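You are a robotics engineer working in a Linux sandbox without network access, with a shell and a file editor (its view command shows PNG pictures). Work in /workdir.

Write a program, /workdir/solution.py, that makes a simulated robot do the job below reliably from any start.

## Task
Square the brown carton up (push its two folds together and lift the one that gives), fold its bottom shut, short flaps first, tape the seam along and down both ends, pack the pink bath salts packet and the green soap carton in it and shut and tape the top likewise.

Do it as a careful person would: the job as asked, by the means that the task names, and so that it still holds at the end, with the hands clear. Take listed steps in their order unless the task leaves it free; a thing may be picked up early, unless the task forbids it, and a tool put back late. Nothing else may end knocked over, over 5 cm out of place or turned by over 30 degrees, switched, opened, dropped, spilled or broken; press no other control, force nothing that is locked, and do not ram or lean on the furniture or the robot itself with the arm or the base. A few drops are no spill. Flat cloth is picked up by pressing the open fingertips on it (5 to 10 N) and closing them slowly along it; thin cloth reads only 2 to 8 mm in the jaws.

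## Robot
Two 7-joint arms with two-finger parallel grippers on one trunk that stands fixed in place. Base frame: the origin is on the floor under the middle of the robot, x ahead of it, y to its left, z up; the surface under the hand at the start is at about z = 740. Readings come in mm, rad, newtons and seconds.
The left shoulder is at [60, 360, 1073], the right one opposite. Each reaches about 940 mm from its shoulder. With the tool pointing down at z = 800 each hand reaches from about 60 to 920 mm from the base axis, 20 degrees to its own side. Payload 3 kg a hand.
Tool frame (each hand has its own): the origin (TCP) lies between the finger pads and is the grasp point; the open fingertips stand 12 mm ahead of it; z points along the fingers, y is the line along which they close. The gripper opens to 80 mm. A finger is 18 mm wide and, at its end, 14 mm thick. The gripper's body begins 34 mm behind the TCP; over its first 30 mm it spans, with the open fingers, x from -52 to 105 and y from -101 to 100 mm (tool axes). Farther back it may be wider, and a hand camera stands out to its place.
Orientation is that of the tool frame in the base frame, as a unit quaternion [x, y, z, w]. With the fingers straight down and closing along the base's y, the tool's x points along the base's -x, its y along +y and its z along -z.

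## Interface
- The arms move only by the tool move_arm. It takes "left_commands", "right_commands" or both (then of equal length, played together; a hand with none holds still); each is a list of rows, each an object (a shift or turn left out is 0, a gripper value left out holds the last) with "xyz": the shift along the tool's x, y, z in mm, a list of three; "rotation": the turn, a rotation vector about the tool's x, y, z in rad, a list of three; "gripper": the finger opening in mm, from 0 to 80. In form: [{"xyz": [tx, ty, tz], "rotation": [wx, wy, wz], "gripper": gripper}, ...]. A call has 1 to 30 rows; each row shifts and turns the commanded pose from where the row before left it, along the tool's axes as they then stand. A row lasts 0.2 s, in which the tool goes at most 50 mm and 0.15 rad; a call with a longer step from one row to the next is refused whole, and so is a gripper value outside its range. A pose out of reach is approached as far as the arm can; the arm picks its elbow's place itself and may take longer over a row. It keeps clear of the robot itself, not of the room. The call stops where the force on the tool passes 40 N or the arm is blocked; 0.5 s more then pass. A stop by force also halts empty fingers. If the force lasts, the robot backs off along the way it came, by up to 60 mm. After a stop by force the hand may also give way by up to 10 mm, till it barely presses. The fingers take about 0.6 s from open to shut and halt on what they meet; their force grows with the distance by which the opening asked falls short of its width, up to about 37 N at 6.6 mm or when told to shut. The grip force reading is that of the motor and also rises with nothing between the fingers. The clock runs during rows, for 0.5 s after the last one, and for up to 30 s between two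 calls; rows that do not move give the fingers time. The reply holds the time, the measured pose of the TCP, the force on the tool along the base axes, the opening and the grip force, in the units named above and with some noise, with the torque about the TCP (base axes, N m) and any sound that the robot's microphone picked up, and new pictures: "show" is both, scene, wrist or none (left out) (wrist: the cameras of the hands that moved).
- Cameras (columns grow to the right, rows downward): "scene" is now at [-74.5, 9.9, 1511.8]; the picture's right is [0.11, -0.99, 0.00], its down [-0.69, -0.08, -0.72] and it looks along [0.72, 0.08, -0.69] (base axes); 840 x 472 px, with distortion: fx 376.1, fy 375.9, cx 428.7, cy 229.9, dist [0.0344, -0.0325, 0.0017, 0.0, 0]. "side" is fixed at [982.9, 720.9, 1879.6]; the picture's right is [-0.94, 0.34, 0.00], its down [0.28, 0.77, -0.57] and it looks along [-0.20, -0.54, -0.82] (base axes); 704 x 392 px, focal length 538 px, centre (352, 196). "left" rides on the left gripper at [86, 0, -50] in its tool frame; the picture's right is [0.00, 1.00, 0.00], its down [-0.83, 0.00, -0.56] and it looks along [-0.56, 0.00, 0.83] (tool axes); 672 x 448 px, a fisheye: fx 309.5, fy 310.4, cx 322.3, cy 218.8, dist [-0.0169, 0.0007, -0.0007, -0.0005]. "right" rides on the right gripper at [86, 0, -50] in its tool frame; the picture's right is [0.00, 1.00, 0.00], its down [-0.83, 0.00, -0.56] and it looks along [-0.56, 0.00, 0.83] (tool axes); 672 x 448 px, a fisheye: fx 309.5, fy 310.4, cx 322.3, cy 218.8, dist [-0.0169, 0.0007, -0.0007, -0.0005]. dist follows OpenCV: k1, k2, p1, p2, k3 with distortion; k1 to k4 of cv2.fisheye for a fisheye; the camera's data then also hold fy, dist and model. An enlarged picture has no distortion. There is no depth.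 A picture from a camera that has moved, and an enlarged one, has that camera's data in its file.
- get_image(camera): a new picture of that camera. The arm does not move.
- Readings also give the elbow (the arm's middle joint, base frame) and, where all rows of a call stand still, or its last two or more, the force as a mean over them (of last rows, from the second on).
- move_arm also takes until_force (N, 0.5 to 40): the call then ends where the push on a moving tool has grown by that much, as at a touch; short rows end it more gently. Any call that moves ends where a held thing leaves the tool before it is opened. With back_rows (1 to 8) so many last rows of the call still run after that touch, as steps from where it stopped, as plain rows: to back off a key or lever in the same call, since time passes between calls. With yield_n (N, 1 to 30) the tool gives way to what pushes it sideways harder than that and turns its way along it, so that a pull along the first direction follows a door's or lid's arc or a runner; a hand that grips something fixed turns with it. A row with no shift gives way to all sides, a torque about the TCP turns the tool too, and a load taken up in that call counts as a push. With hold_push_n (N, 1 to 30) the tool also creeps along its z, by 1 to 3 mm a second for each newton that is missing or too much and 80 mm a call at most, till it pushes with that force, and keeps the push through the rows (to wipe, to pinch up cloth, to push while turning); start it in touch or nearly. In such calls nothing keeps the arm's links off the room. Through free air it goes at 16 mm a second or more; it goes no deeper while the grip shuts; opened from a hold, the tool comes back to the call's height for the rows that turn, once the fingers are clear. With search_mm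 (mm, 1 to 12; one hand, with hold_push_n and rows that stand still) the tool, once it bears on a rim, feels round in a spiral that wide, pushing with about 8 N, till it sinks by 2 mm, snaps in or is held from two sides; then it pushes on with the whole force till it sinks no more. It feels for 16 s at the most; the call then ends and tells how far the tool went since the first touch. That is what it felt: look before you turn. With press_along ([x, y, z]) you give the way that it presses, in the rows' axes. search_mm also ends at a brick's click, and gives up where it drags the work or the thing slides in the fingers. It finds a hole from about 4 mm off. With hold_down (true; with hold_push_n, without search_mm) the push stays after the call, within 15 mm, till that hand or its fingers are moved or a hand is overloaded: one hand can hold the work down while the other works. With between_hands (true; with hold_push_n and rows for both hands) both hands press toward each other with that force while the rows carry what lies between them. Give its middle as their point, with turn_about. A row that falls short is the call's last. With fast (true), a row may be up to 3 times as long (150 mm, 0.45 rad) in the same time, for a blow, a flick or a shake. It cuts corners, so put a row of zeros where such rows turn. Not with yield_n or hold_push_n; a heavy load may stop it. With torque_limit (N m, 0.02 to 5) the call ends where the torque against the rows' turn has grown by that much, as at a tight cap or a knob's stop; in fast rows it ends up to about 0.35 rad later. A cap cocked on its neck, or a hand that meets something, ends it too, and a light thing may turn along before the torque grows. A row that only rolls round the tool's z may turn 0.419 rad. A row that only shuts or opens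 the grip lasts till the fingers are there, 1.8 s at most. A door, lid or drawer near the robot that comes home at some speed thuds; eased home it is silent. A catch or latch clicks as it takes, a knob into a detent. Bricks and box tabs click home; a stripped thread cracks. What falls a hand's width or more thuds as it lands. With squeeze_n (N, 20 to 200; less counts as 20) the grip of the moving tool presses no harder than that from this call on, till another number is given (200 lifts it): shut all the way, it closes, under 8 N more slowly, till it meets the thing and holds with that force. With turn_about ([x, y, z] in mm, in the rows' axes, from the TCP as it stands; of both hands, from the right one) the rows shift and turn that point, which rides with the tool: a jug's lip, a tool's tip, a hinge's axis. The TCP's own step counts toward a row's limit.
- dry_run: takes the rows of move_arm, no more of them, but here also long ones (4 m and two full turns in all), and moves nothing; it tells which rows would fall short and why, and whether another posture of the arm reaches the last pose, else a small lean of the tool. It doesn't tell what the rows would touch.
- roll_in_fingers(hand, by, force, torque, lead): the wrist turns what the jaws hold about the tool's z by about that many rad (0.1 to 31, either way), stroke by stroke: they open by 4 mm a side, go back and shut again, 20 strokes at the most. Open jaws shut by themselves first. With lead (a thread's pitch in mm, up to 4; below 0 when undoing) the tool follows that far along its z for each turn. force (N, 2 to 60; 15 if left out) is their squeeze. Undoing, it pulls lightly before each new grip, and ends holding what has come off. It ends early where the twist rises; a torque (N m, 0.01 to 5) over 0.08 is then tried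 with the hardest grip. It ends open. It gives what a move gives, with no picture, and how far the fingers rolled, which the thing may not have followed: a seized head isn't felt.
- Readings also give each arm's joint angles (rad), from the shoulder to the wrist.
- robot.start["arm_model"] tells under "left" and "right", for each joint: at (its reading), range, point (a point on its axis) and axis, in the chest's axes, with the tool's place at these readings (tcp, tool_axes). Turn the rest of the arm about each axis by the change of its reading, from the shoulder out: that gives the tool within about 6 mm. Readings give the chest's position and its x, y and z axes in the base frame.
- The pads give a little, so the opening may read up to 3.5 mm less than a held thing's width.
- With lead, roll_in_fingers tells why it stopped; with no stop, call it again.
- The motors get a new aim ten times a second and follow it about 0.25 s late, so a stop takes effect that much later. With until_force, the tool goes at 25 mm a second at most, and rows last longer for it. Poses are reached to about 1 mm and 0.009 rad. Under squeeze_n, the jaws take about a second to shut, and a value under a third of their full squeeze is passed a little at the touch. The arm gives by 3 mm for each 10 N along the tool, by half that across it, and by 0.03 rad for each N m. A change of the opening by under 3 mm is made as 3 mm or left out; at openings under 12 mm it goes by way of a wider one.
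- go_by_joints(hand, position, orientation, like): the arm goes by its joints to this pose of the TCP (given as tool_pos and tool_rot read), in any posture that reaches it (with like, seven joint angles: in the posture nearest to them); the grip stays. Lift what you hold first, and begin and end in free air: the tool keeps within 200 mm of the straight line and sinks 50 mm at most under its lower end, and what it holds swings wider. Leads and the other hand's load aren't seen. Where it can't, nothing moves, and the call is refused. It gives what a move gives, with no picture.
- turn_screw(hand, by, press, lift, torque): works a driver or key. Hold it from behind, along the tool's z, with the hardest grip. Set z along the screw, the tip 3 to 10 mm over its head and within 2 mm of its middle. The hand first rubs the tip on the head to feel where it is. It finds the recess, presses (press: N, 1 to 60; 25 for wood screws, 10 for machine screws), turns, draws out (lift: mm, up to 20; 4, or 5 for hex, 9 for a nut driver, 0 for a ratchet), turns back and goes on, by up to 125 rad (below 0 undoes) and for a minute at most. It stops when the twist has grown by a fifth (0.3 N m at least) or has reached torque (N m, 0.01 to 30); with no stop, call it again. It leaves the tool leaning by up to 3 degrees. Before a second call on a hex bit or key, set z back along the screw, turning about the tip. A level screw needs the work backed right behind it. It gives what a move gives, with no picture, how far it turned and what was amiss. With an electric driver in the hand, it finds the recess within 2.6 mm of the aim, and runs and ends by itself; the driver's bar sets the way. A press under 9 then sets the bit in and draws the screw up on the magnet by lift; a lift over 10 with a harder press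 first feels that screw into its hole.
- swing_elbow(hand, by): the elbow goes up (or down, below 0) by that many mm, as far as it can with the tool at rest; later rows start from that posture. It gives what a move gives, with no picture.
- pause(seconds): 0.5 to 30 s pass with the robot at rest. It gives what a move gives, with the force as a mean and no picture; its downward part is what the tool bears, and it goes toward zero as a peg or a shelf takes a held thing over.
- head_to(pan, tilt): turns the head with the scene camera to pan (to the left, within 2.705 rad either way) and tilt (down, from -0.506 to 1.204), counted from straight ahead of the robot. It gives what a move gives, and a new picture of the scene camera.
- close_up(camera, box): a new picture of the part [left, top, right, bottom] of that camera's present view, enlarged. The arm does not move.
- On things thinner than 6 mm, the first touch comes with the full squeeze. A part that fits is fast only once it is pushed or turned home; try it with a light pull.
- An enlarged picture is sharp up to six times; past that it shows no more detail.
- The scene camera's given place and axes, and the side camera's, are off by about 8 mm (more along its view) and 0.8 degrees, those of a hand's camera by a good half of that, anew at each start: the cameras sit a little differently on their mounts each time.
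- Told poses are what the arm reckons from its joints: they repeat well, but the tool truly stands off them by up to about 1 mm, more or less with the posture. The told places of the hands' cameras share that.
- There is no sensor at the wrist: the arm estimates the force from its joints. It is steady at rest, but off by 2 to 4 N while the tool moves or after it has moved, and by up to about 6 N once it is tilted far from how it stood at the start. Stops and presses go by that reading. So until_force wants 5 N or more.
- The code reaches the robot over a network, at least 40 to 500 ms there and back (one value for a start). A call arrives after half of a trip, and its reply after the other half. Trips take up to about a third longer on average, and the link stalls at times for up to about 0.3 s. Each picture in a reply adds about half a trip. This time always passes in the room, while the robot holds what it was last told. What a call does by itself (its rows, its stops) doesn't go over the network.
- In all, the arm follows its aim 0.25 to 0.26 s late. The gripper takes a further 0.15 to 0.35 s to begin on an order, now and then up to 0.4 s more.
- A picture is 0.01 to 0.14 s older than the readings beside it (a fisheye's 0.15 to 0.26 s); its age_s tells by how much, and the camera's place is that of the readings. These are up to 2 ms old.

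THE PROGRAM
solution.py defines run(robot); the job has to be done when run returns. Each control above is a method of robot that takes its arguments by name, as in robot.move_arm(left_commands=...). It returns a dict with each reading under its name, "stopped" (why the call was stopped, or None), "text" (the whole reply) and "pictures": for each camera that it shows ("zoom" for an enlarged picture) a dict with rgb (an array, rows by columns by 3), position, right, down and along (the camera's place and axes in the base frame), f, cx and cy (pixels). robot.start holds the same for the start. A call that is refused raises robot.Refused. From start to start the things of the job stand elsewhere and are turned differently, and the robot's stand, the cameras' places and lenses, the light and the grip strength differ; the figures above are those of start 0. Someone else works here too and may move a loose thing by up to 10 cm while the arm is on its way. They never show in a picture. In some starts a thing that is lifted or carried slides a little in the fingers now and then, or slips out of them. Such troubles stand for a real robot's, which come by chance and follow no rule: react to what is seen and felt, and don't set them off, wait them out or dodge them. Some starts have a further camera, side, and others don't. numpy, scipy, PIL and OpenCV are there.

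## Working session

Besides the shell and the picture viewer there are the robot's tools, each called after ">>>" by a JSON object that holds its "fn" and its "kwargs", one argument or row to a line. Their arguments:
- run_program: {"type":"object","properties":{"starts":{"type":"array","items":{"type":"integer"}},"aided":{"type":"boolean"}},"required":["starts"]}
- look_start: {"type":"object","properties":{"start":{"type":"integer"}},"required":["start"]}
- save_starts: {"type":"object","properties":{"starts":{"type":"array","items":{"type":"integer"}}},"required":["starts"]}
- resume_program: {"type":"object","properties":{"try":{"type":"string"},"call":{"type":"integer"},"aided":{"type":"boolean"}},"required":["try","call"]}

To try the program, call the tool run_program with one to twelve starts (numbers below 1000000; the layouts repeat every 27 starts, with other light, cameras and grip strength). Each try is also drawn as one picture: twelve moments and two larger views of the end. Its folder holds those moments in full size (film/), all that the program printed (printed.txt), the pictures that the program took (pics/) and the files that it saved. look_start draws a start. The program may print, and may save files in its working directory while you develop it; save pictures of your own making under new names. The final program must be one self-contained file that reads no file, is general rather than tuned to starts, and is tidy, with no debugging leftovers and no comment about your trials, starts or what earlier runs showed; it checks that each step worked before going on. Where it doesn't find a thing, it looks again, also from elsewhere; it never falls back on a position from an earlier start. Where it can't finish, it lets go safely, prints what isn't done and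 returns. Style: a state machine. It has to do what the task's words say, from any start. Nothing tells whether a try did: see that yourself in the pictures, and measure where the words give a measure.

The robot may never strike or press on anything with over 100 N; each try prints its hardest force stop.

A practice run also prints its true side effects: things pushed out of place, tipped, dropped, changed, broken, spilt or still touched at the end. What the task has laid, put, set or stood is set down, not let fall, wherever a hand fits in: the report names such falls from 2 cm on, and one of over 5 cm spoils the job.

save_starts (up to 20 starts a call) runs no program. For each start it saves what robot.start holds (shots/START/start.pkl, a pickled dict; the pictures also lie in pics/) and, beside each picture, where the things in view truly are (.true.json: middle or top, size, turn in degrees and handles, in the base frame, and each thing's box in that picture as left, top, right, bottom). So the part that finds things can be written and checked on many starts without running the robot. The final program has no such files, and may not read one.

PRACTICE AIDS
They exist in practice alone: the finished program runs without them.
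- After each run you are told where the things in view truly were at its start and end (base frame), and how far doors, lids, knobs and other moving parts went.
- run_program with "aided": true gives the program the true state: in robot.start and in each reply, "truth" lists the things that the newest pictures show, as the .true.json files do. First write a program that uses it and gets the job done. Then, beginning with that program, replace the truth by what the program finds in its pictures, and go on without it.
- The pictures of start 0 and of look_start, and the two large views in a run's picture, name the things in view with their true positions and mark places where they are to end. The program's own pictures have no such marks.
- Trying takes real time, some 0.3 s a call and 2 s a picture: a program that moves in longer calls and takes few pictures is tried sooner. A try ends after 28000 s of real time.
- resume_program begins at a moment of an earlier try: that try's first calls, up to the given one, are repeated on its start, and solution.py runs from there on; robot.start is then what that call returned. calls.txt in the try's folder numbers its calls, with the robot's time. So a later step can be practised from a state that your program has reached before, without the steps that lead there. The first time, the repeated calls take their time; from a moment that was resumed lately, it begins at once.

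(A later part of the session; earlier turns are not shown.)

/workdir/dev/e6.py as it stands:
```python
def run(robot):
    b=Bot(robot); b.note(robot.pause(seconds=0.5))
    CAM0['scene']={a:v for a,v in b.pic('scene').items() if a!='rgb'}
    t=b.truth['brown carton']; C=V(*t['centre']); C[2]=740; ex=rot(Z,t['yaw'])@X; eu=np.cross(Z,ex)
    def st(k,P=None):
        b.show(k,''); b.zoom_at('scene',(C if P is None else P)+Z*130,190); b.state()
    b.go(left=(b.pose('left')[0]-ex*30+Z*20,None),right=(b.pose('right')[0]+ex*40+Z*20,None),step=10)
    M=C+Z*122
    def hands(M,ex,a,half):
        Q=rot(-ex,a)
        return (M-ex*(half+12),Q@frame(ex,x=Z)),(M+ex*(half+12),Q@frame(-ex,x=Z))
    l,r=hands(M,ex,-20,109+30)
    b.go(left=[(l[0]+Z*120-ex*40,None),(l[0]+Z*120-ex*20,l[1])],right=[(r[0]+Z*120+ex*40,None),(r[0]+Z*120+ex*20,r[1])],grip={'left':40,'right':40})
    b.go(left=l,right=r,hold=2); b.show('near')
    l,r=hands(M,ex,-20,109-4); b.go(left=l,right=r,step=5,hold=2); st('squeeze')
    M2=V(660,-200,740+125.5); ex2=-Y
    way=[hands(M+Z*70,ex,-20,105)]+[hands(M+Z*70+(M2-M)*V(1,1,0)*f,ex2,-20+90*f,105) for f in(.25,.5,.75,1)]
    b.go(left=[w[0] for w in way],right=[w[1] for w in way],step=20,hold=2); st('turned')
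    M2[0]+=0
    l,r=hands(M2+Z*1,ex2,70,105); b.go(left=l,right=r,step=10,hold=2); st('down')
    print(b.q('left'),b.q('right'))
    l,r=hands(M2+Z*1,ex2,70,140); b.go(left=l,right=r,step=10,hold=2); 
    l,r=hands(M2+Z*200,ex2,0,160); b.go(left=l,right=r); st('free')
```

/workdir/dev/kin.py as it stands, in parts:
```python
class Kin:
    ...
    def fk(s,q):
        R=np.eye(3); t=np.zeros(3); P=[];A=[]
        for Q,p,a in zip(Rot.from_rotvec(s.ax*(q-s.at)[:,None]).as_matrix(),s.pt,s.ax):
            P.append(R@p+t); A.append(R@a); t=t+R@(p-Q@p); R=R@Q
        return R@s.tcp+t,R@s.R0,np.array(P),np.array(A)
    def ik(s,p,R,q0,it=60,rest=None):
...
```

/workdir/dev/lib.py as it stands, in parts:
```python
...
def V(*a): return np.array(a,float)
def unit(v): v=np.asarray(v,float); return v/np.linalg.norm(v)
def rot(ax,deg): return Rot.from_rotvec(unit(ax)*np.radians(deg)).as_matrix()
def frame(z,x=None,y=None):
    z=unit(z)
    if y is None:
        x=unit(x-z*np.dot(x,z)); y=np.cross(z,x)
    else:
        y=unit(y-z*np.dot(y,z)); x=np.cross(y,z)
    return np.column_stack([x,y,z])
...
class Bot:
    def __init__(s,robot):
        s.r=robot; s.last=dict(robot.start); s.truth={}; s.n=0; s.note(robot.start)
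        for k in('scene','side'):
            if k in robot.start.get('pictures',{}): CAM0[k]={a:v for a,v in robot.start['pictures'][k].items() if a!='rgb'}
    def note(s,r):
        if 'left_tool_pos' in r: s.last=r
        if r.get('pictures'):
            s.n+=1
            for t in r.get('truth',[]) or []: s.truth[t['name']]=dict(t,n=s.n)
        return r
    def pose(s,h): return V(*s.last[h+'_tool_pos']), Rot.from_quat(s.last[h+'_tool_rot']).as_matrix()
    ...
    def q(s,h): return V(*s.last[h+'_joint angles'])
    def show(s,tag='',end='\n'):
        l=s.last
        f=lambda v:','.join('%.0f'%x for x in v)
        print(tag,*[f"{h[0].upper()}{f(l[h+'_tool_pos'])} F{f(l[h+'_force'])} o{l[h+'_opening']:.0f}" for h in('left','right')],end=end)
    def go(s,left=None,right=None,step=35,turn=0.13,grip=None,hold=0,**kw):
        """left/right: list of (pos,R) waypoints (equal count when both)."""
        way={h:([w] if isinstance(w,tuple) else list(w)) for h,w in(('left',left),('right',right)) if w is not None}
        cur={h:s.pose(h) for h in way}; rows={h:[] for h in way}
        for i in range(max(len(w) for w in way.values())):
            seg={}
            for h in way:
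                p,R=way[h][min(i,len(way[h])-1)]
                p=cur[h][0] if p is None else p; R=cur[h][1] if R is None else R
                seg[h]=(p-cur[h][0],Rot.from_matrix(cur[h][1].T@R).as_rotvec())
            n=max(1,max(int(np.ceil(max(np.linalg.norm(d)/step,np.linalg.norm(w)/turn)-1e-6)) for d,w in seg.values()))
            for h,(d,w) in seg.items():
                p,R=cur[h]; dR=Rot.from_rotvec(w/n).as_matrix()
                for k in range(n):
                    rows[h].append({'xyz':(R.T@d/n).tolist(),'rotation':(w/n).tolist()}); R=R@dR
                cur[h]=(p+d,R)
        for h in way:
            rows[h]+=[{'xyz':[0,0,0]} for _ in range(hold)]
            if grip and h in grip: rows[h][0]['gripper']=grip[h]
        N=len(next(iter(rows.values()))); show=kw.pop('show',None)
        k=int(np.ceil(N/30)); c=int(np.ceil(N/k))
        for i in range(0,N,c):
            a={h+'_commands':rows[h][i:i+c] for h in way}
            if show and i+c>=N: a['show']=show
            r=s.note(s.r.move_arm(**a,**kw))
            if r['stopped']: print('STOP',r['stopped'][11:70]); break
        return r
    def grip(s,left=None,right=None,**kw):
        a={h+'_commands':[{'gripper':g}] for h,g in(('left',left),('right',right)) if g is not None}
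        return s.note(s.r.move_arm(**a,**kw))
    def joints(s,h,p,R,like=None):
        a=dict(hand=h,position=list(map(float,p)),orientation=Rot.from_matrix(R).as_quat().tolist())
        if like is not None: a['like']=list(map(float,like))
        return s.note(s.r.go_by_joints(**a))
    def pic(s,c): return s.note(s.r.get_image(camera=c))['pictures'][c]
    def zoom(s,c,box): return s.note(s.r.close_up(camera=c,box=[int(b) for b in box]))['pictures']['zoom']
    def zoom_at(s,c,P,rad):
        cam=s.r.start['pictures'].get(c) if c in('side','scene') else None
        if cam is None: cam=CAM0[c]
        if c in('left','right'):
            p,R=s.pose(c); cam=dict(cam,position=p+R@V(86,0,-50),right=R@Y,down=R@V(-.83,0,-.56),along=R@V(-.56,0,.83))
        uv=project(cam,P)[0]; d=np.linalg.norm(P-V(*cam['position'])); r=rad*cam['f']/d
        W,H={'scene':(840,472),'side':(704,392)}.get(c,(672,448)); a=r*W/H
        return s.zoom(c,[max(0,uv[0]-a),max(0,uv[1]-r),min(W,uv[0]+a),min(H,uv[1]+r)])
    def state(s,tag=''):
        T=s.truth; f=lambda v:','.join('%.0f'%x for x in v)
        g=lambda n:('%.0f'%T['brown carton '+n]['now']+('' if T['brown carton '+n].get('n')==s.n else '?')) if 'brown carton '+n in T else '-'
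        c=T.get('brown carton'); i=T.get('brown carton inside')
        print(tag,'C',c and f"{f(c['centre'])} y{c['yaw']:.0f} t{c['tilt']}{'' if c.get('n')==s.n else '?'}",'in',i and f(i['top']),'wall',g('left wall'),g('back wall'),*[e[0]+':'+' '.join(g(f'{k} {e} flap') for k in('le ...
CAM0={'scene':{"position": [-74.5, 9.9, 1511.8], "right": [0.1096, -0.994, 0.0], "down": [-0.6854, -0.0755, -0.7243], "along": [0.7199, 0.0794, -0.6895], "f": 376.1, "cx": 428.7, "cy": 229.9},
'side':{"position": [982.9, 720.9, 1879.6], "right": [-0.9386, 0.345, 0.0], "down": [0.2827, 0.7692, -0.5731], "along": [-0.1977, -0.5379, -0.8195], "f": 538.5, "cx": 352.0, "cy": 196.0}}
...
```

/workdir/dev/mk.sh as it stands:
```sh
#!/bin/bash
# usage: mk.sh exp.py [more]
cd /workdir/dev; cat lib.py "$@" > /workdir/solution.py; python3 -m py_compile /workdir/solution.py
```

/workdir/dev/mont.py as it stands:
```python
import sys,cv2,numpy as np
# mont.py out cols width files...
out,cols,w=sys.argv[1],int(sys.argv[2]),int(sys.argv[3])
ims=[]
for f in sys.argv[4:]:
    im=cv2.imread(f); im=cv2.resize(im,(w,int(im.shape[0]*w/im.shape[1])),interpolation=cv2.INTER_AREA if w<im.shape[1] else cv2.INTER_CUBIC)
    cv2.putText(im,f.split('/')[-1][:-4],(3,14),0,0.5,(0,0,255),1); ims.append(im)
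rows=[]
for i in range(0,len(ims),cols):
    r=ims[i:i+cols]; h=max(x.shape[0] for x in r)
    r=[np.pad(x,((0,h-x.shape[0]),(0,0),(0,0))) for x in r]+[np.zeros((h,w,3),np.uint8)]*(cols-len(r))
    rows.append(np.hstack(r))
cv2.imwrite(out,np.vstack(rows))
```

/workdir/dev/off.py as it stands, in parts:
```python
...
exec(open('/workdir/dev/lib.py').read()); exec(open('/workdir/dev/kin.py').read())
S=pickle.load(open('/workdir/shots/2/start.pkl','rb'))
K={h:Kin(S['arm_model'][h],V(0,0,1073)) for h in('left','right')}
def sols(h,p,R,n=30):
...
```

>>> {"fn": "resume_program", "kwargs": {
  "try": "011_start2",
  "call": 38,
  "aided": true
}}

```text
start 2: the program ran to its end; ended at 74 s after 15 calls; force stops 0; side effects: none; picture: runs/013_start2/film.png
truly, at the start (base frame, mm): brown carton middle [705.0, -175.0, 742.0], turned -90.0 degrees; pink bath salts packet middle [881.0, 32.0, 761.0], turned -58.0 degrees; brown carton inside top [660.0, -175.0, 818.0], turned -90.0 degrees; green soap carton middle [578.0, 64.0, 756.0], turned 20.0 degrees; brown carton back bottom flap middle [616.0, -325.0, 751.0], turned to 0.0 degrees (shut 90.0, open 0.0); brown carton right bottom flap middle [620.0, -355.0, 744.0], turned to -0.0 degrees (shut 90.0, open 0.0); brown carton back wall middle [705.0, -325.0, 751.0], turned to 178.0 degrees (shut 90.0, open 0.0); brown carton front bottom flap middle [616.0, -175.0, 742.0], turned to 0.0 degrees (shut 90.0, open 0.0); brown carton back top flap middle [794.0, -325.0, 751.0], turned to 0.0 degrees (shut 90.0, open 0.0); brown carton left bottom flap middle [620.0, -145.0, 748.0], turned to 0.0 degrees (shut 90.0, open 0.0); brown carton left wall middle [705.0, -145.0, 748.0], turned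 to 2.0 degrees (shut 90.0, open 0.0); brown carton front top flap middle [794.0, -175.0, 742.0], turned to 0.0 degrees (shut 90.0, open 0.0); brown carton left top flap middle [790.0, -145.0, 748.0], turned to 0.0 degrees (shut 90.0, open 0.0); red tape gun middle [744.0, -586.0, 769.0], turned 10.0 degrees
truly, at the end (base frame, mm): brown carton middle [703.0, -192.0, 742.0], turned -91.0 degrees; pink bath salts packet middle [881.0, 32.0, 761.0], turned -58.0 degrees; green soap carton middle [578.0, 64.0, 756.0], turned 20.0 degrees; brown carton left wall middle [705.0, -86.0, 819.0], turned to 89.4 degrees (shut 90.0, open 0.0); brown carton left bottom flap middle [620.0, -85.0, 819.0], turned to -0.0 degrees (shut 90.0, open 0.0); brown carton right wall middle [702.0, -300.0, 819.0], turned to 89.4 degrees (shut 90.0, open 0.0); brown carton left top flap middle [790.0, -88.0, 819.0], turned to -0.0 degrees (shut 90.0, open 0.0); brown carton back wall middle [703.0, -194.0, 895.0], turned to 90.6 degrees (shut 90.0, open 0.0); brown carton right bottom flap middle [617.0, -299.0, 818.0], turned to -0.0 degrees (shut 90.0, open 0.0); brown carton right top flap middle [787.0, -301.0, 818.0], turned to -0.0 degrees (shut 90.0, open 0.0); brown carton back bottom flap middle [614.0, -192.0, 895.0], turned to 0.0 degrees (shut 90.0, open 0.0); brown carton back top flap middle [792.0, -195.0, 895.0], turned to 0.0 degrees (shut 90.0, open 0.0); brown carton front bottom flap middle [614.0, -191.0, 742.0], turned to 0.2 degrees (shut 90.0, open 0.0); brown carton front top flap middle [792.0, -194.0, 742.0], turned to 0.0 degrees (shut 90.0, open 0.0); red tape gun middle [744.0, -586.0, 769.0], turned 10.0 degrees; carton leaflet middle [1069.0, -250.0, 873.0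], turned -90.0 degrees
truly, parts that move: brown carton back bottom flap turns from 90 (shut) to 0 (open) degrees: 0 at the start, 0 to 0 on the way, 0 at the end; brown carton right bottom flap turns from 90 (shut) to 0 (open) degrees: -0 at the start, -0 to -0 on the way, -0 at the end; brown carton back wall turns from 90 (shut) to 0 (open) degrees: 178 at the start, 90.6 to 178 on the way, 90.6 at the end; brown carton front bottom flap turns from 90 (shut) to 0 (open) degrees: 0 at the start, 0 to 0.2 on the way, 0.2 at the end; brown carton back top flap turns from 90 (shut) to 0 (open) degrees: 0 at the start, 0 to 0 on the way, 0 at the end; brown carton left bottom flap turns from 90 (shut) to 0 (open) degrees: 0 at the start, 0 to 0 on the way, -0 at the end; brown carton left wall turns from 90 (shut) to 0 (open) degrees: 2 at the start, 2 to 89.4 on the way, 89.4 at the end; brown carton front top flap turns from 90 (shut) to 0 (open) degrees: 0 at the start, 0 to 0 on the way, 0 at the end
near L706,-11,975 F-0,1,2 o40 R697,-376,981 F1,-2,-0 o40
squeeze L706,-13,971 F0,-0,2 o40 R697,-375,981 F-1,-2,-1 o40 C 703,-192,742 y-91 t0 in None wall 89 91 b:-0 -0 0 0 t:-0 -0 0 0
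turned L706,-14,956 F0,0,1 o40 R698,-380,977 F-0,0,2 o40 C 703,-192,742 y-91 t0 in None wall 89 91 b:-0 -0 0 0 t:-0 -0 0 0
down L703,-17,953 F-1,2,1 o40 R698,-380,977 F-1,-1,-0 o40 C 703,-192,742 y-91 t0 in None wall 89 91 b:-0 -0 0 0 t:-0 -0 0 0
[-0.1  1.1  0.7  1.1  0.5  1.3  0.2] [-0.   1.1 -0.   0.5  0.   2.2 -0.6]
free L699,-19,956 F2,-1,-1 o40 R694,-380,977 F0,-3,-1 o40 C 703,-192,742 y-91 t0 in None wall 89 91 b:-0 -0 0 0 t:-0 -0 0 0
```

```bash
cd /workdir/dev; python3 - <<'EOF'
s=open('lib.py').read()
s=s.replace("""            if r['stopped']: print('STOP',r['stopped'][11:70]); break
        return r""","""            if r['stopped']: print('STOP',r['stopped'][11:70]); break
        else:
            for h in way:
                p,R=s.pose(h); e=np.linalg.norm(p-cur[h][0]); a=Rot.from_matrix(R.T@cur[h][1]).magnitude()
                if e>15 or a>0.12: print('SHORT',h,'%.0f %.2f'%(e,a),s.q(h),[l for l in r['text'].split('\\n') if ':' not in l[:24]][:2])
        return r
    def swing(s,grip=None,**goal):
        way={}
        for h,(p,R,like) in goal.items():
            k=s.kin[h]; q0=s.q(h); q1,ok=k.ik(p,R,q0 if like is None else V(*like)); p0=s.pose(h)[0]
            if not ok: print('NOIK',h,q1)
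            way[h]=[(p0+(p-p0)*f,k.fk(q0+(q1-q0)*f)[1] if f<1 else R) for f in np.linspace(0,1,7)[1:]]
        return s.go(grip=grip,**way)""")
s=s.replace("        for k in('scene','side'):","        s.kin={h:Kin(m,V(0,0,1073)) for h,m in robot.start.get('arm_model',MODEL).items()}\n        for k in('scene','side'):")
import pickle
S=pickle.load(open('/workdir/shots/2/start.pkl','rb'))
s+="MODEL="+repr(S['arm_model'])+"\n"
open('lib.py','w').write(s)
s=open('e6.py').read()
a=s.index("    b.go(left=[(l[0]+Z*120"); e=s.index("    b.go(left=l,right=r,hold=2); b.show('near')")
s=s[:a]+"""    b.go(left=(l[0]+Z*140-ex*60,None),right=(r[0]+Z*140+ex*60,None),grip={'left':40,'right':40})
    b.swing(left=(l[0]+Z*130-ex*30,l[1],[0.1,0.9,0.3,1.7,1.8,1.2,0.2]),right=(r[0]+Z*130+ex*30,r[1],[-0.2,0.8,0,1.9,1.4,1.7,0.2]))
"""+s[e:]
open('e6.py','w').write(s)
EOF
./mk.sh kin.py e6.py
```

```text
(no output)
```

>>> {"fn": "resume_program", "kwargs": {
  "try": "011_start2",
  "call": 38,
  "aided": true
}}

```text
start 2: the program ran to its end; ended at 88 s after 15 calls; force stops 0; side effects: none; picture: runs/014_start2/film.png
truly, at the start (base frame, mm): brown carton middle [705.0, -175.0, 742.0], turned -90.0 degrees; pink bath salts packet middle [881.0, 32.0, 761.0], turned -58.0 degrees; brown carton inside top [660.0, -175.0, 818.0], turned -90.0 degrees; green soap carton middle [578.0, 64.0, 756.0], turned 20.0 degrees; brown carton back bottom flap middle [616.0, -325.0, 751.0], turned to 0.0 degrees (shut 90.0, open 0.0); brown carton right bottom flap middle [620.0, -355.0, 744.0], turned to -0.0 degrees (shut 90.0, open 0.0); brown carton back wall middle [705.0, -325.0, 751.0], turned to 178.0 degrees (shut 90.0, open 0.0); brown carton front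 bottom flap middle [616.0, -175.0, 742.0], turned to 0.0 degrees (shut 90.0, open 0.0); brown carton back top flap middle [794.0, -325.0, 751.0], turned to 0.0 degrees (shut 90.0, open 0.0); brown carton left bottom flap middle [620.0, -145.0, 748.0], turned to 0.0 degrees (shut 90.0, open 0.0); brown carton left wall middle [705.0, -145.0, 748.0], turned to 2.0 degrees (shut 90.0, open 0.0); brown carton front top flap middle [794.0, -175.0, 742.0], turned to 0.0 degrees (shut 90.0, open 0.0); brown carton left top flap middle [790.0, -145.0, 748.0], turned to 0.0 degrees (shut 90.0, open 0.0); red tape gun middle [744.0, -586.0, 769.0], turned 10.0 degrees
truly, at the end (base frame, mm): brown carton middle [538.0, -198.0, 866.0], turned -89.0 degrees; pink bath salts packet middle [881.0, 32.0, 761.0], turned -58.0 degrees; brown carton inside top [614.0, -197.0, 911.0], turned -89.0 degrees; green soap carton middle [578.0, 64.0, 756.0], turned 20.0 degrees; brown carton right bottom flap middle [616.0, -306.0, 951.0], turned to -0.0 degrees (shut 90.0, open 0.0); brown carton left bottom flap middle [613.0, -92.0, 951.0], turned to -0.0 degrees (shut 90.0, open 0.0); brown carton back bottom flap middle [691.0, -199.0, 955.0], turned to 0.0 degrees (shut 90.0, open 0.0); brown carton right wall middle [616.0, -306.0, 866.0], turned to 88.4 degrees (shut 90.0, open 0.0); brown carton left wall middle [613.0, -92.0, 866.0], turned to 88.4 degrees (shut 90.0, open 0.0); brown carton front bottom flap middle [538.0, -198.0, 955.0], turned to 0.2 degrees (shut 90.0, open 0.0); brown carton back wall middle [691.0, -199.0, 866.0], turned to 91.6 degrees (shut 90.0, open 0.0); brown carton right top flap middle [616.0, -306.0, 782.0], turned to -0.0 degrees (shut 90.0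, open 0.0); brown carton left top flap middle [613.0, -92.0, 782.0], turned to -0.0 degrees (shut 90.0, open 0.0); brown carton back top flap middle [691.0, -199.0, 778.0], turned to 0.0 degrees (shut 90.0, open 0.0); brown carton front top flap middle [538.0, -198.0, 778.0], turned to 0.0 degrees (shut 90.0, open 0.0); red tape gun middle [744.0, -586.0, 769.0], turned 10.0 degrees
truly, parts that move: brown carton back bottom flap turns from 90 (shut) to 0 (open) degrees: 0 at the start, 0 to 0 on the way, 0 at the end; brown carton right bottom flap turns from 90 (shut) to 0 (open) degrees: -0 at the start, -0 to -0 on the way, -0 at the end; brown carton back wall turns from 90 (shut) to 0 (open) degrees: 178 at the start, 89.6 to 178 on the way, 91.6 at the end; brown carton front bottom flap turns from 90 (shut) to 0 (open) degrees: 0 at the start, 0 to 0.2 on the way, 0.2 at the end; brown carton back top flap turns from 90 (shut) to 0 (open) degrees: 0 at the start, 0 to 0.2 on the way, 0 at the end; brown carton left bottom flap turns from 90 (shut) to 0 (open) degrees: 0 at the start, 0 to 0 on the way, -0 at the end; brown carton left wall turns from 90 (shut) to 0 (open) degrees: 2 at the start, 2 to 90.4 on the way, 88.4 at the end; brown carton front top flap turns from 90 (shut) to 0 (open) degrees: 0 at the start, 0 to 0 on the way, 0 at the end
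near L705,-41,862 F0,0,1 o40 R700,-343,861 F1,-4,3 o40
squeeze L707,-70,861 F-1,7,0 o40 R701,-313,862 F1,-12,2 o40 C 704,-191,742 y-91 t0 in None wall 90 90 b:-0 -0 0 0 t:-0 -0 0 0
turned L662,-79,931 F2,14,-2 o40 R660,-322,932 F0,-18,5 o40 C 541,-200,932 y-91 t90 in 618,-201,976 wall 90 90 b:-0 -0 0 0 t:-0 -0 0 0
down L661,-78,866 F1,22,-1 o40 R661,-321,868 F0,-24,9 o40 C 541,-199,867 y-90 t90 in 618,-199,911 wall 90 90 b:-0 -0 0 0 t:-0 -0 -0 0
[-0.2  1.2  0.8  1.6  1.3  0.8  1.8] [-0.2  0.9 -0.1  1.7  1.4  1.8  1.8]
free L660,-28,1065 F-0,-0,-2 o40 R660,-372,1065 F1,-4,4 o40 C 538,-198,866 y-89 t90 in 614,-197,911 wall 88 92 b:-0 -0 0 0 t:-0 -0 0 0
```

```bash
cd /workdir/dev; tail -2 ../runs/014_start2/calls.txt; cat >> lib.py <<'EOF'
def carton(b):
    """centre of the tube and its long axis, from the truth (standing)."""
    T=b.truth; l=V(*T['brown carton left wall']['centre']); r=V(*T['brown carton right wall']['centre'])
    return (l+r)/2, unit((r-l)*V(1,1,0))
def flap_pose(hinge,inward,R,al,r,corners,gap=0):
    a=np.radians(al); n=-inward*np.cos(a)+Z*np.sin(a); d=inward*np.sin(a)+Z*np.cos(a)
    c=np.array([R@k for k in corners]); h=c@n; w=np.exp(-(h-h.min())/1.5); m=(w@c)/w.sum()
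    return hinge+d*(r-m@d)+n*(3.5+gap-h.min()),R
EOF
cat > e7.py <<'EOF'
def run(robot):
    b=Bot(robot); b.note(robot.pause(seconds=0.5))
    CAM0['scene']={a:v for a,v in b.pic('scene').items() if a!='rgb'}
    C=V(614.5,-199,916.5); ex=rot(Z,-89)@X; ew=np.cross(Z,ex)
    def st(k):
        b.show(k,''); b.zoom_at('scene',C,170); b.state()
    cor=[V(0,14,12),V(0,-14,12)]
    def P(al,r,gap=0):
        o={}
        for h,s in(('left',1),('right',-1)):
            inw=ex*s; R=frame(inw*np.cos(np.radians(50))-Z*np.sin(np.radians(50)),x=-ew)
            o[h]=flap_pose(C-inw*105-ew*12,inw,R,al,r,cor,gap)
        return o
    p=P(0,45,25)
    b.swing(left=(p['left'][0]+Z*80,p['left'][1],[0.1,0.6,0.3,1.7,1.0,1.0,-1]),right=(p['right'][0]+Z*80,p['right'][1],[-0.2,0.6,0,1.9,0.8,1.3,-1]),grip={'left':0,'right':0})
    b.go(**p,hold=2); b.show('near')
    def path(pts):
        w=[P(*a) for a in pts]; b.go(left=[x['left'] for x in w],right=[x['right'] for x in w],step=6,hold=2)
    path([(0,45),(15,45),(30,45),(45,45)]); st(45)
    path([(60,42),(75,38),(90,34)]); st(90)
    path([(60,42),(30,45),(20,45)]); st('back')
    path([(60,42),(90,34),(105,30),(120,28)]); st(120)
    path([(135,27)]); st(135)
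    path([(145,27)]); st(145)
    path([(120,28),(90,34),(60,45)]); st('back')
EOF
./mk.sh kin.py e7.py
```

```text
52 87.8 s move_arm
53 88.2 s close_up
```

>>> {"fn": "resume_program", "kwargs": {
  "try": "014_start2",
  "call": 52,
  "aided": true
}}

```text
start 2: the program ran to its end; ended at 121 s after 18 calls; force stops 0; side effects: none; picture: runs/015_start2/film.png
truly, at the start (base frame, mm): brown carton middle [705.0, -175.0, 742.0], turned -90.0 degrees; pink bath salts packet middle [881.0, 32.0, 761.0], turned -58.0 degrees; brown carton inside top [660.0, -175.0, 818.0], turned -90.0 degrees; green soap carton middle [578.0, 64.0, 756.0], turned 20.0 degrees; brown carton back bottom flap middle [616.0, -325.0, 751.0], turned to 0.0 degrees (shut 90.0, open 0.0); brown carton right bottom flap middle [620.0, -355.0, 744.0], turned to -0.0 degrees (shut 90.0, open 0.0); brown carton back wall middle [705.0, -325.0, 751.0], turned to 178.0 degrees (shut 90.0, open 0.0); brown carton front bottom flap middle [616.0, -175.0, 742.0], turned to 0.0 degrees (shut 90.0, open 0.0); brown carton back top flap middle [794.0, -325.0, 751.0], turned to 0.0 degrees (shut 90.0, open 0.0); brown carton left bottom flap middle [620.0, -145.0, 748.0], turned to 0.0 degrees (shut 90.0, open 0.0); brown carton left wall middle [705.0, -145.0, 748.0], turned to 2.0 degrees (shut 90.0, open 0.0); brown carton front top flap middle [794.0, -175.0, 742.0], turned to 0.0 degrees (shut 90.0, open 0.0); brown carton left top flap middle [790.0, -145.0, 748.0], turned to 0.0 degrees (shut 90.0, open 0.0); red tape gun middle [744.0, -586.0, 769.0], turned 10.0 degrees
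truly, at the end (base frame, mm): brown carton middle [539.0, -201.0, 866.0], turned -89.0 degrees; pink bath salts packet middle [881.0, 32.0, 761.0], turned -58.0 degrees; brown carton inside top [616.0, -199.0, 911.0], turned -89.0 degrees; green soap carton middle [578.0, 64.0, 756.0], turned 20.0 degrees; brown carton left bottom flap middle [614.0, -129.0, 926.0], turned to 70.4 degrees (shut 90.0, open 0.0); brown carton right bottom flap middle [617.0, -270.0, 925.0], turned to 72.1 degrees (shut 90.0, open 0.0); brown carton front bottom flap middle [539.0, -201.0, 955.0], turned to 0.2 degrees (shut 90.0, open 0.0); brown carton right wall middle [618.0, -306.0, 866.0], turned to 89.6 degrees (shut 90.0, open 0.0); brown carton left wall middle [614.0, -93.0, 866.0], turned to 89.6 degrees (shut 90.0, open 0.0); brown carton back bottom flap middle [693.0, -198.0, 955.0], turned to 0.0 degrees (shut 90.0, open 0.0); brown carton back wall middle [693.0, -198.0, 866.0], turned to 90.4 degrees (shut 90.0, open 0.0); brown carton right top flap middle [618.0, -306.0, 782.0], turned to -0.0 degrees (shut 90.0, open 0.0); brown carton left top flap middle [614.0, -93.0, 782.0], turned to -0.0 degrees (shut 90.0, open 0.0); brown carton front top flap middle [539.0, -201.0, 778.0], turned to 0.5 degrees (shut 90.0, open 0.0); brown carton back top flap middle [692.0, -198.0, 778.0], turned to 0.5 degrees (shut 90.0, open 0.0); red tape gun middle [744.0, -586.0, 769.0], turned 10.0 degrees
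truly, parts that move: brown carton back bottom flap turns from 90 (shut) to 0 (open) degrees: 0 at the start, 0 to 0 on the way, 0 at the end; brown carton right bottom flap turns from 90 (shut) to 0 (open) degrees: -0 at the start, -0 to 127.9 on the way, 72.1 at the end; brown carton back wall turns from 90 (shut) to 0 (open) degrees: 178 at the start, 89.6 to 178 on the way, 90.4 at the end; brown carton front bottom flap turns from 90 (shut) to 0 (open) degrees: 0 at the start, 0 to 0.2 on the way, 0.2 at the end; brown carton back top flap turns from 90 (shut) to 0 (open) degrees: 0 at the start, -0.3 to 0.8 on the way, 0.5 at the end; brown carton left bottom flap turns from 90 (shut) to 0 (open) degrees: 0 at the start, 0 to 126.8 on the way, 70.4 at the end; brown carton left wall turns from 90 (shut) to 0 (open) degrees: 2 at the start, 2 to 90.4 on the way, 89.6 at the end; brown carton front top flap turns from 90 (shut) to 0 (open) degrees: 0 at the start, 0 to 1.2 on the way, 0.5 at the end
near L600,-48,962 F2,-0,-2 o0 R605,-351,963 F1,-4,3 o0
45 L602,-106,955 F1,7,0 o0 R604,-292,954 F0,-9,4 o0 C 538,-194,867 y-89 t90 in 615,-193,911 wall 90 90 b:44 36 0 0 t:-0 -0 0 1
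90 L600,-136,941 F3,-4,8 o0 R603,-262,941 F-1,-1,8 o0 C 537,-198,866 y-88 t90 in 614,-196,911 wall 89 91 b:79 78 0 0 t:-0 -0 1 0
back L602,-86,958 F0,-2,-0 o0 R604,-312,958 F-1,-1,0 o0 C 538,-197,866 y-89 t90 in 614,-196,911 wall 90 90 b:41 40 0 0 t:-0 -0 1 0
120 L600,-126,926 F1,-7,7 o0 R604,-271,925 F2,3,6 o0 C 538,-199,866 y-88 t90 in 614,-196,911 wall 89 91 b:100 104 0 0 t:-0 -0 1 -0
135 L600,-119,917 F0,-9,4 o0 R603,-279,917 F2,4,4 o0 C 537,-199,866 y-89 t90 in 614,-197,911 wall 89 91 b:120 124 0 0 t:-0 -0 1 -0
145 L601,-116,915 F2,-11,5 o0 R604,-281,916 F0,8,9 o0 C 538,-200,866 y-89 t90 in 615,-198,911 wall 89 91 b:127 128 0 0 t:-0 -0 0 0
back L603,-129,958 F1,-0,-2 o0 R604,-272,958 F1,-6,2 o0 C 539,-201,866 y-89 t90 in 616,-199,911 wall 90 90 b:70 72 0 0 t:-0 -0 0 0
```

```bash
cd /workdir/runs/015_start2/pics; python3 /workdir/dev/mont.py /tmp/m.png 2 640 $(ls *_zoom.png | tail -2); tail -4 ../calls.txt
```

```text
67 116.5 s move_arm
68 116.8 s close_up
69 120.1 s move_arm
70 120.4 s close_up
```

View /tmp/m.png

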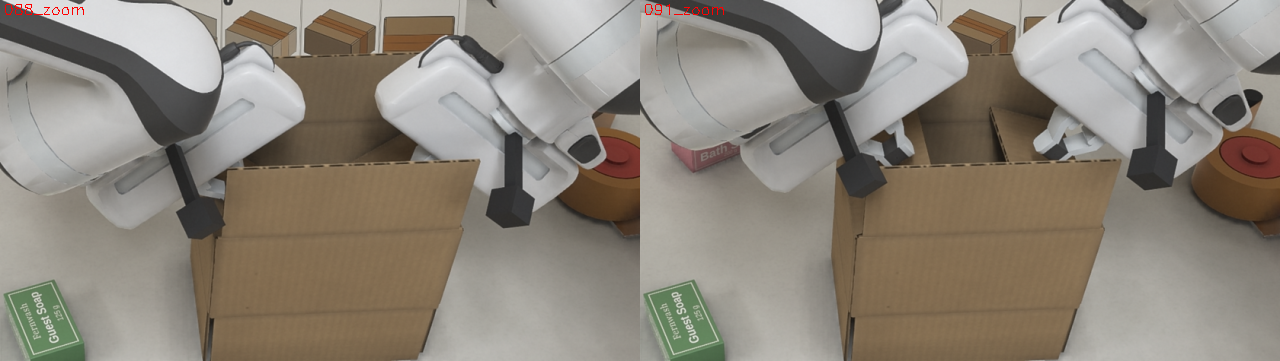

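```bash
cd /workdir/dev; cat > e8.py <<'EOF'
def run(robot):
    b=Bot(robot); b.note(robot.pause(seconds=0.5))
    CAM0['scene']={a:v for a,v in b.pic('scene').items() if a!='rgb'}
    C=V(616,-199.5,916.5); ex=rot(Z,-89)@X; ew=np.cross(Z,ex)
    def st(k):
        b.show(k,''); b.zoom_at('scene',C,170); b.state()
    def P(i,z,pitch=78,op=80):
        o={}
        for h,s in(('left',1),('right',-1)):
            inw=ex*s; R=frame(inw*np.cos(np.radians(pitch))-Z*np.sin(np.radians(pitch)),x=-ew)
            k=V(0,op/2*np.sign((R@Y)@inw),12)
            o[h]=(C-inw*105-ew*12+inw*i+Z*z-R@k,R)
        return o
    def path(pts,**kw):
        w=[P(*a) for a in pts]; b.go(left=[x['left'] for x in w],right=[x['right'] for x in w],step=6,hold=2,**kw)
    b.go(**P(0,70,50,0),grip={'left':80,'right':80})
    path([(30,40)]); 
    path([(30,0),(27,-20)]); st('a')
    robot.pause(seconds=15)
    path([(30,0),(30,35)]); st('after 15s')
    path([(30,0),(27,-20),(22,-28)]); st('b')
    path([(15,-32)]); st('c')
    path([(27,-20),(30,0),(30,35)]); st('back')
    robot.pause(seconds=15); st('15s')
EOF
./mk.sh kin.py e8.py
```

```text
(no output)
```

>>> {"fn": "resume_program", "kwargs": {
  "try": "015_start2",
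  "call": 69,
  "aided": true
}}

```text
start 2: the program ran to its end; ended at 177 s after 17 calls; force stops 0; side effects: none; picture: runs/016_start2/film.png
truly, at the start (base frame, mm): brown carton middle [705.0, -175.0, 742.0], turned -90.0 degrees; pink bath salts packet middle [881.0, 32.0, 761.0], turned -58.0 degrees; brown carton inside top [660.0, -175.0, 818.0], turned -90.0 degrees; green soap carton middle [578.0, 64.0, 756.0], turned 20.0 degrees; brown carton back bottom flap middle [616.0, -325.0, 751.0], turned to 0.0 degrees (shut 90.0, open 0.0); brown carton right bottom flap middle [620.0, -355.0, 744.0], turned to -0.0 degrees (shut 90.0, open 0.0); brown carton back wall middle [705.0, -325.0, 751.0], turned to 178.0 degrees (shut 90.0, open 0.0); brown carton front bottom flap middle [616.0, -175.0, 742.0], turned to 0.0 degrees (shut 90.0, open 0.0); brown carton back top flap middle [794.0, -325.0, 751.0], turned to 0.0 degrees (shut 90.0, open 0.0); brown carton left bottom flap middle [620.0, -145.0, 748.0], turned to 0.0 degrees (shut 90.0, open 0.0); brown carton left wall middle [705.0, -145.0, 748.0], turned to 2.0 degrees (shut 90.0, open 0.0); brown carton front top flap middle [794.0, -175.0, 742.0], turned to 0.0 degrees (shut 90.0, open 0.0); brown carton left top flap middle [790.0, -145.0, 748.0], turned to 0.0 degrees (shut 90.0, open 0.0); red tape gun middle [744.0, -586.0, 769.0], turned 10.0 degrees
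truly, at the end (base frame, mm): brown carton middle [539.0, -201.0, 866.0], turned -88.0 degrees; pink bath salts packet middle [881.0, 32.0, 761.0], turned -58.0 degrees; green soap carton middle [578.0, 64.0, 756.0], turned 20.0 degrees; brown carton left bottom flap middle [614.0, -131.0, 917.0], turned to 84.8 degrees (shut 90.0, open 0.0); brown carton right bottom flap middle [618.0, -268.0, 916.0], turned to 85.5 degrees (shut 90.0, open 0.0); brown carton left wall middle [613.0, -93.0, 866.0], turned to 89.2 degrees (shut 90.0, open 0.0); brown carton right wall middle [619.0, -306.0, 866.0], turned to 89.2 degrees (shut 90.0, open 0.0); brown carton front bottom flap middle [539.0, -201.0, 955.0], turned to 0.2 degrees (shut 90.0, open 0.0); brown carton back bottom flap middle [693.0, -198.0, 955.0], turned to 0.0 degrees (shut 90.0, open 0.0); brown carton back wall middle [693.0, -198.0, 866.0], turned to 90.8 degrees (shut 90.0, open 0.0); brown carton left top flap middle [613.0, -93.0, 782.0], turned to -0.0 degrees (shut 90.0, open 0.0); brown carton right top flap middle [619.0, -306.0, 782.0], turned to -0.0 degrees (shut 90.0, open 0.0); brown carton front top flap middle [539.0, -201.0, 778.0], turned to 0.7 degrees (shut 90.0, open 0.0); brown carton back top flap middle [692.0, -198.0, 778.0], turned to 0.3 degrees (shut 90.0, open 0.0); red tape gun middle [744.0, -586.0, 769.0], turned 10.0 degrees
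truly, parts that move: brown carton back bottom flap turns from 90 (shut) to 0 (open) degrees: 0 at the start, 0 to 0 on the way, 0 at the end; brown carton right bottom flap turns from 90 (shut) to 0 (open) degrees: -0 at the start, -0 to 151.9 on the way, 85.5 at the end; brown carton back wall turns from 90 (shut) to 0 (open) degrees: 178 at the start, 90.4 to 178 on the way, 90.8 at the end; brown carton front bottom flap turns from 90 (shut) to 0 (open) degrees: 0 at the start, 0 to 0.2 on the way, 0.2 at the end; brown carton back top flap turns from 90 (shut) to 0 (open) degrees: 0 at the start, -0.3 to 0.8 on the way, 0.3 at the end; brown carton left bottom flap turns from 90 (shut) to 0 (open) degrees: 0 at the start, 0 to 151.4 on the way, 84.8 at the end; brown carton left wall turns from 90 (shut) to 0 (open) degrees: 2 at the start, 2 to 89.6 on the way, 89.2 at the end; brown carton front top flap turns from 90 (shut) to 0 (open) degrees: 0 at the start, 0 to 1.2 on the way, 0.7 at the end
a L602,-79,901 F2,-0,6 o80 R606,-320,902 F-1,-4,6 o80 C 539,-201,866 y-89 t90 in None wall 90 90 b:121 121 0 0 t:-0 -0 0 1
after 15s L602,-84,953 F1,-1,-1 o80 R605,-316,954 F-1,-2,-1 o80 C 539,-201,866 y-89 t90 in None wall 90 90 b:70 72 0 0 t:-0 -0 1 0
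b L602,-75,894 F3,-3,6 o80 R607,-324,893 F-0,-1,5 o80 C 539,-201,866 y-89 t90 in None wall 89 91 b:135 137 0 0 t:-0 -0 0 0
c L601,-68,887 F1,-4,4 o80 R606,-331,887 F2,-1,6 o80 C 538,-201,866 y-89 t90 in None wall 89 91 b:151 152 0 0 t:-0 -0 1 -0
back L603,-83,952 F0,-1,-1 o80 R606,-317,953 F-0,-2,-2 o80 C 539,-201,866 y-88 t90 in None wall 89 91 b:85 86 0 0 t:-0 -0 1 0
15s L603,-83,952 F0,-1,-1 o80 R606,-317,953 F-0,-2,-2 o80 C 539,-201,866 y-88 t90 in None wall 89 91 b:85 86 0 0 t:-0 -0 1 0
```

```bash
cd /workdir
python3 dev/mont.py /tmp/m.png 3 520 $(for s in 4 9 14 17 18 20 5 13 10; do echo shots/$s/pics/000_side.png; done)
```

```text
(no output)
```

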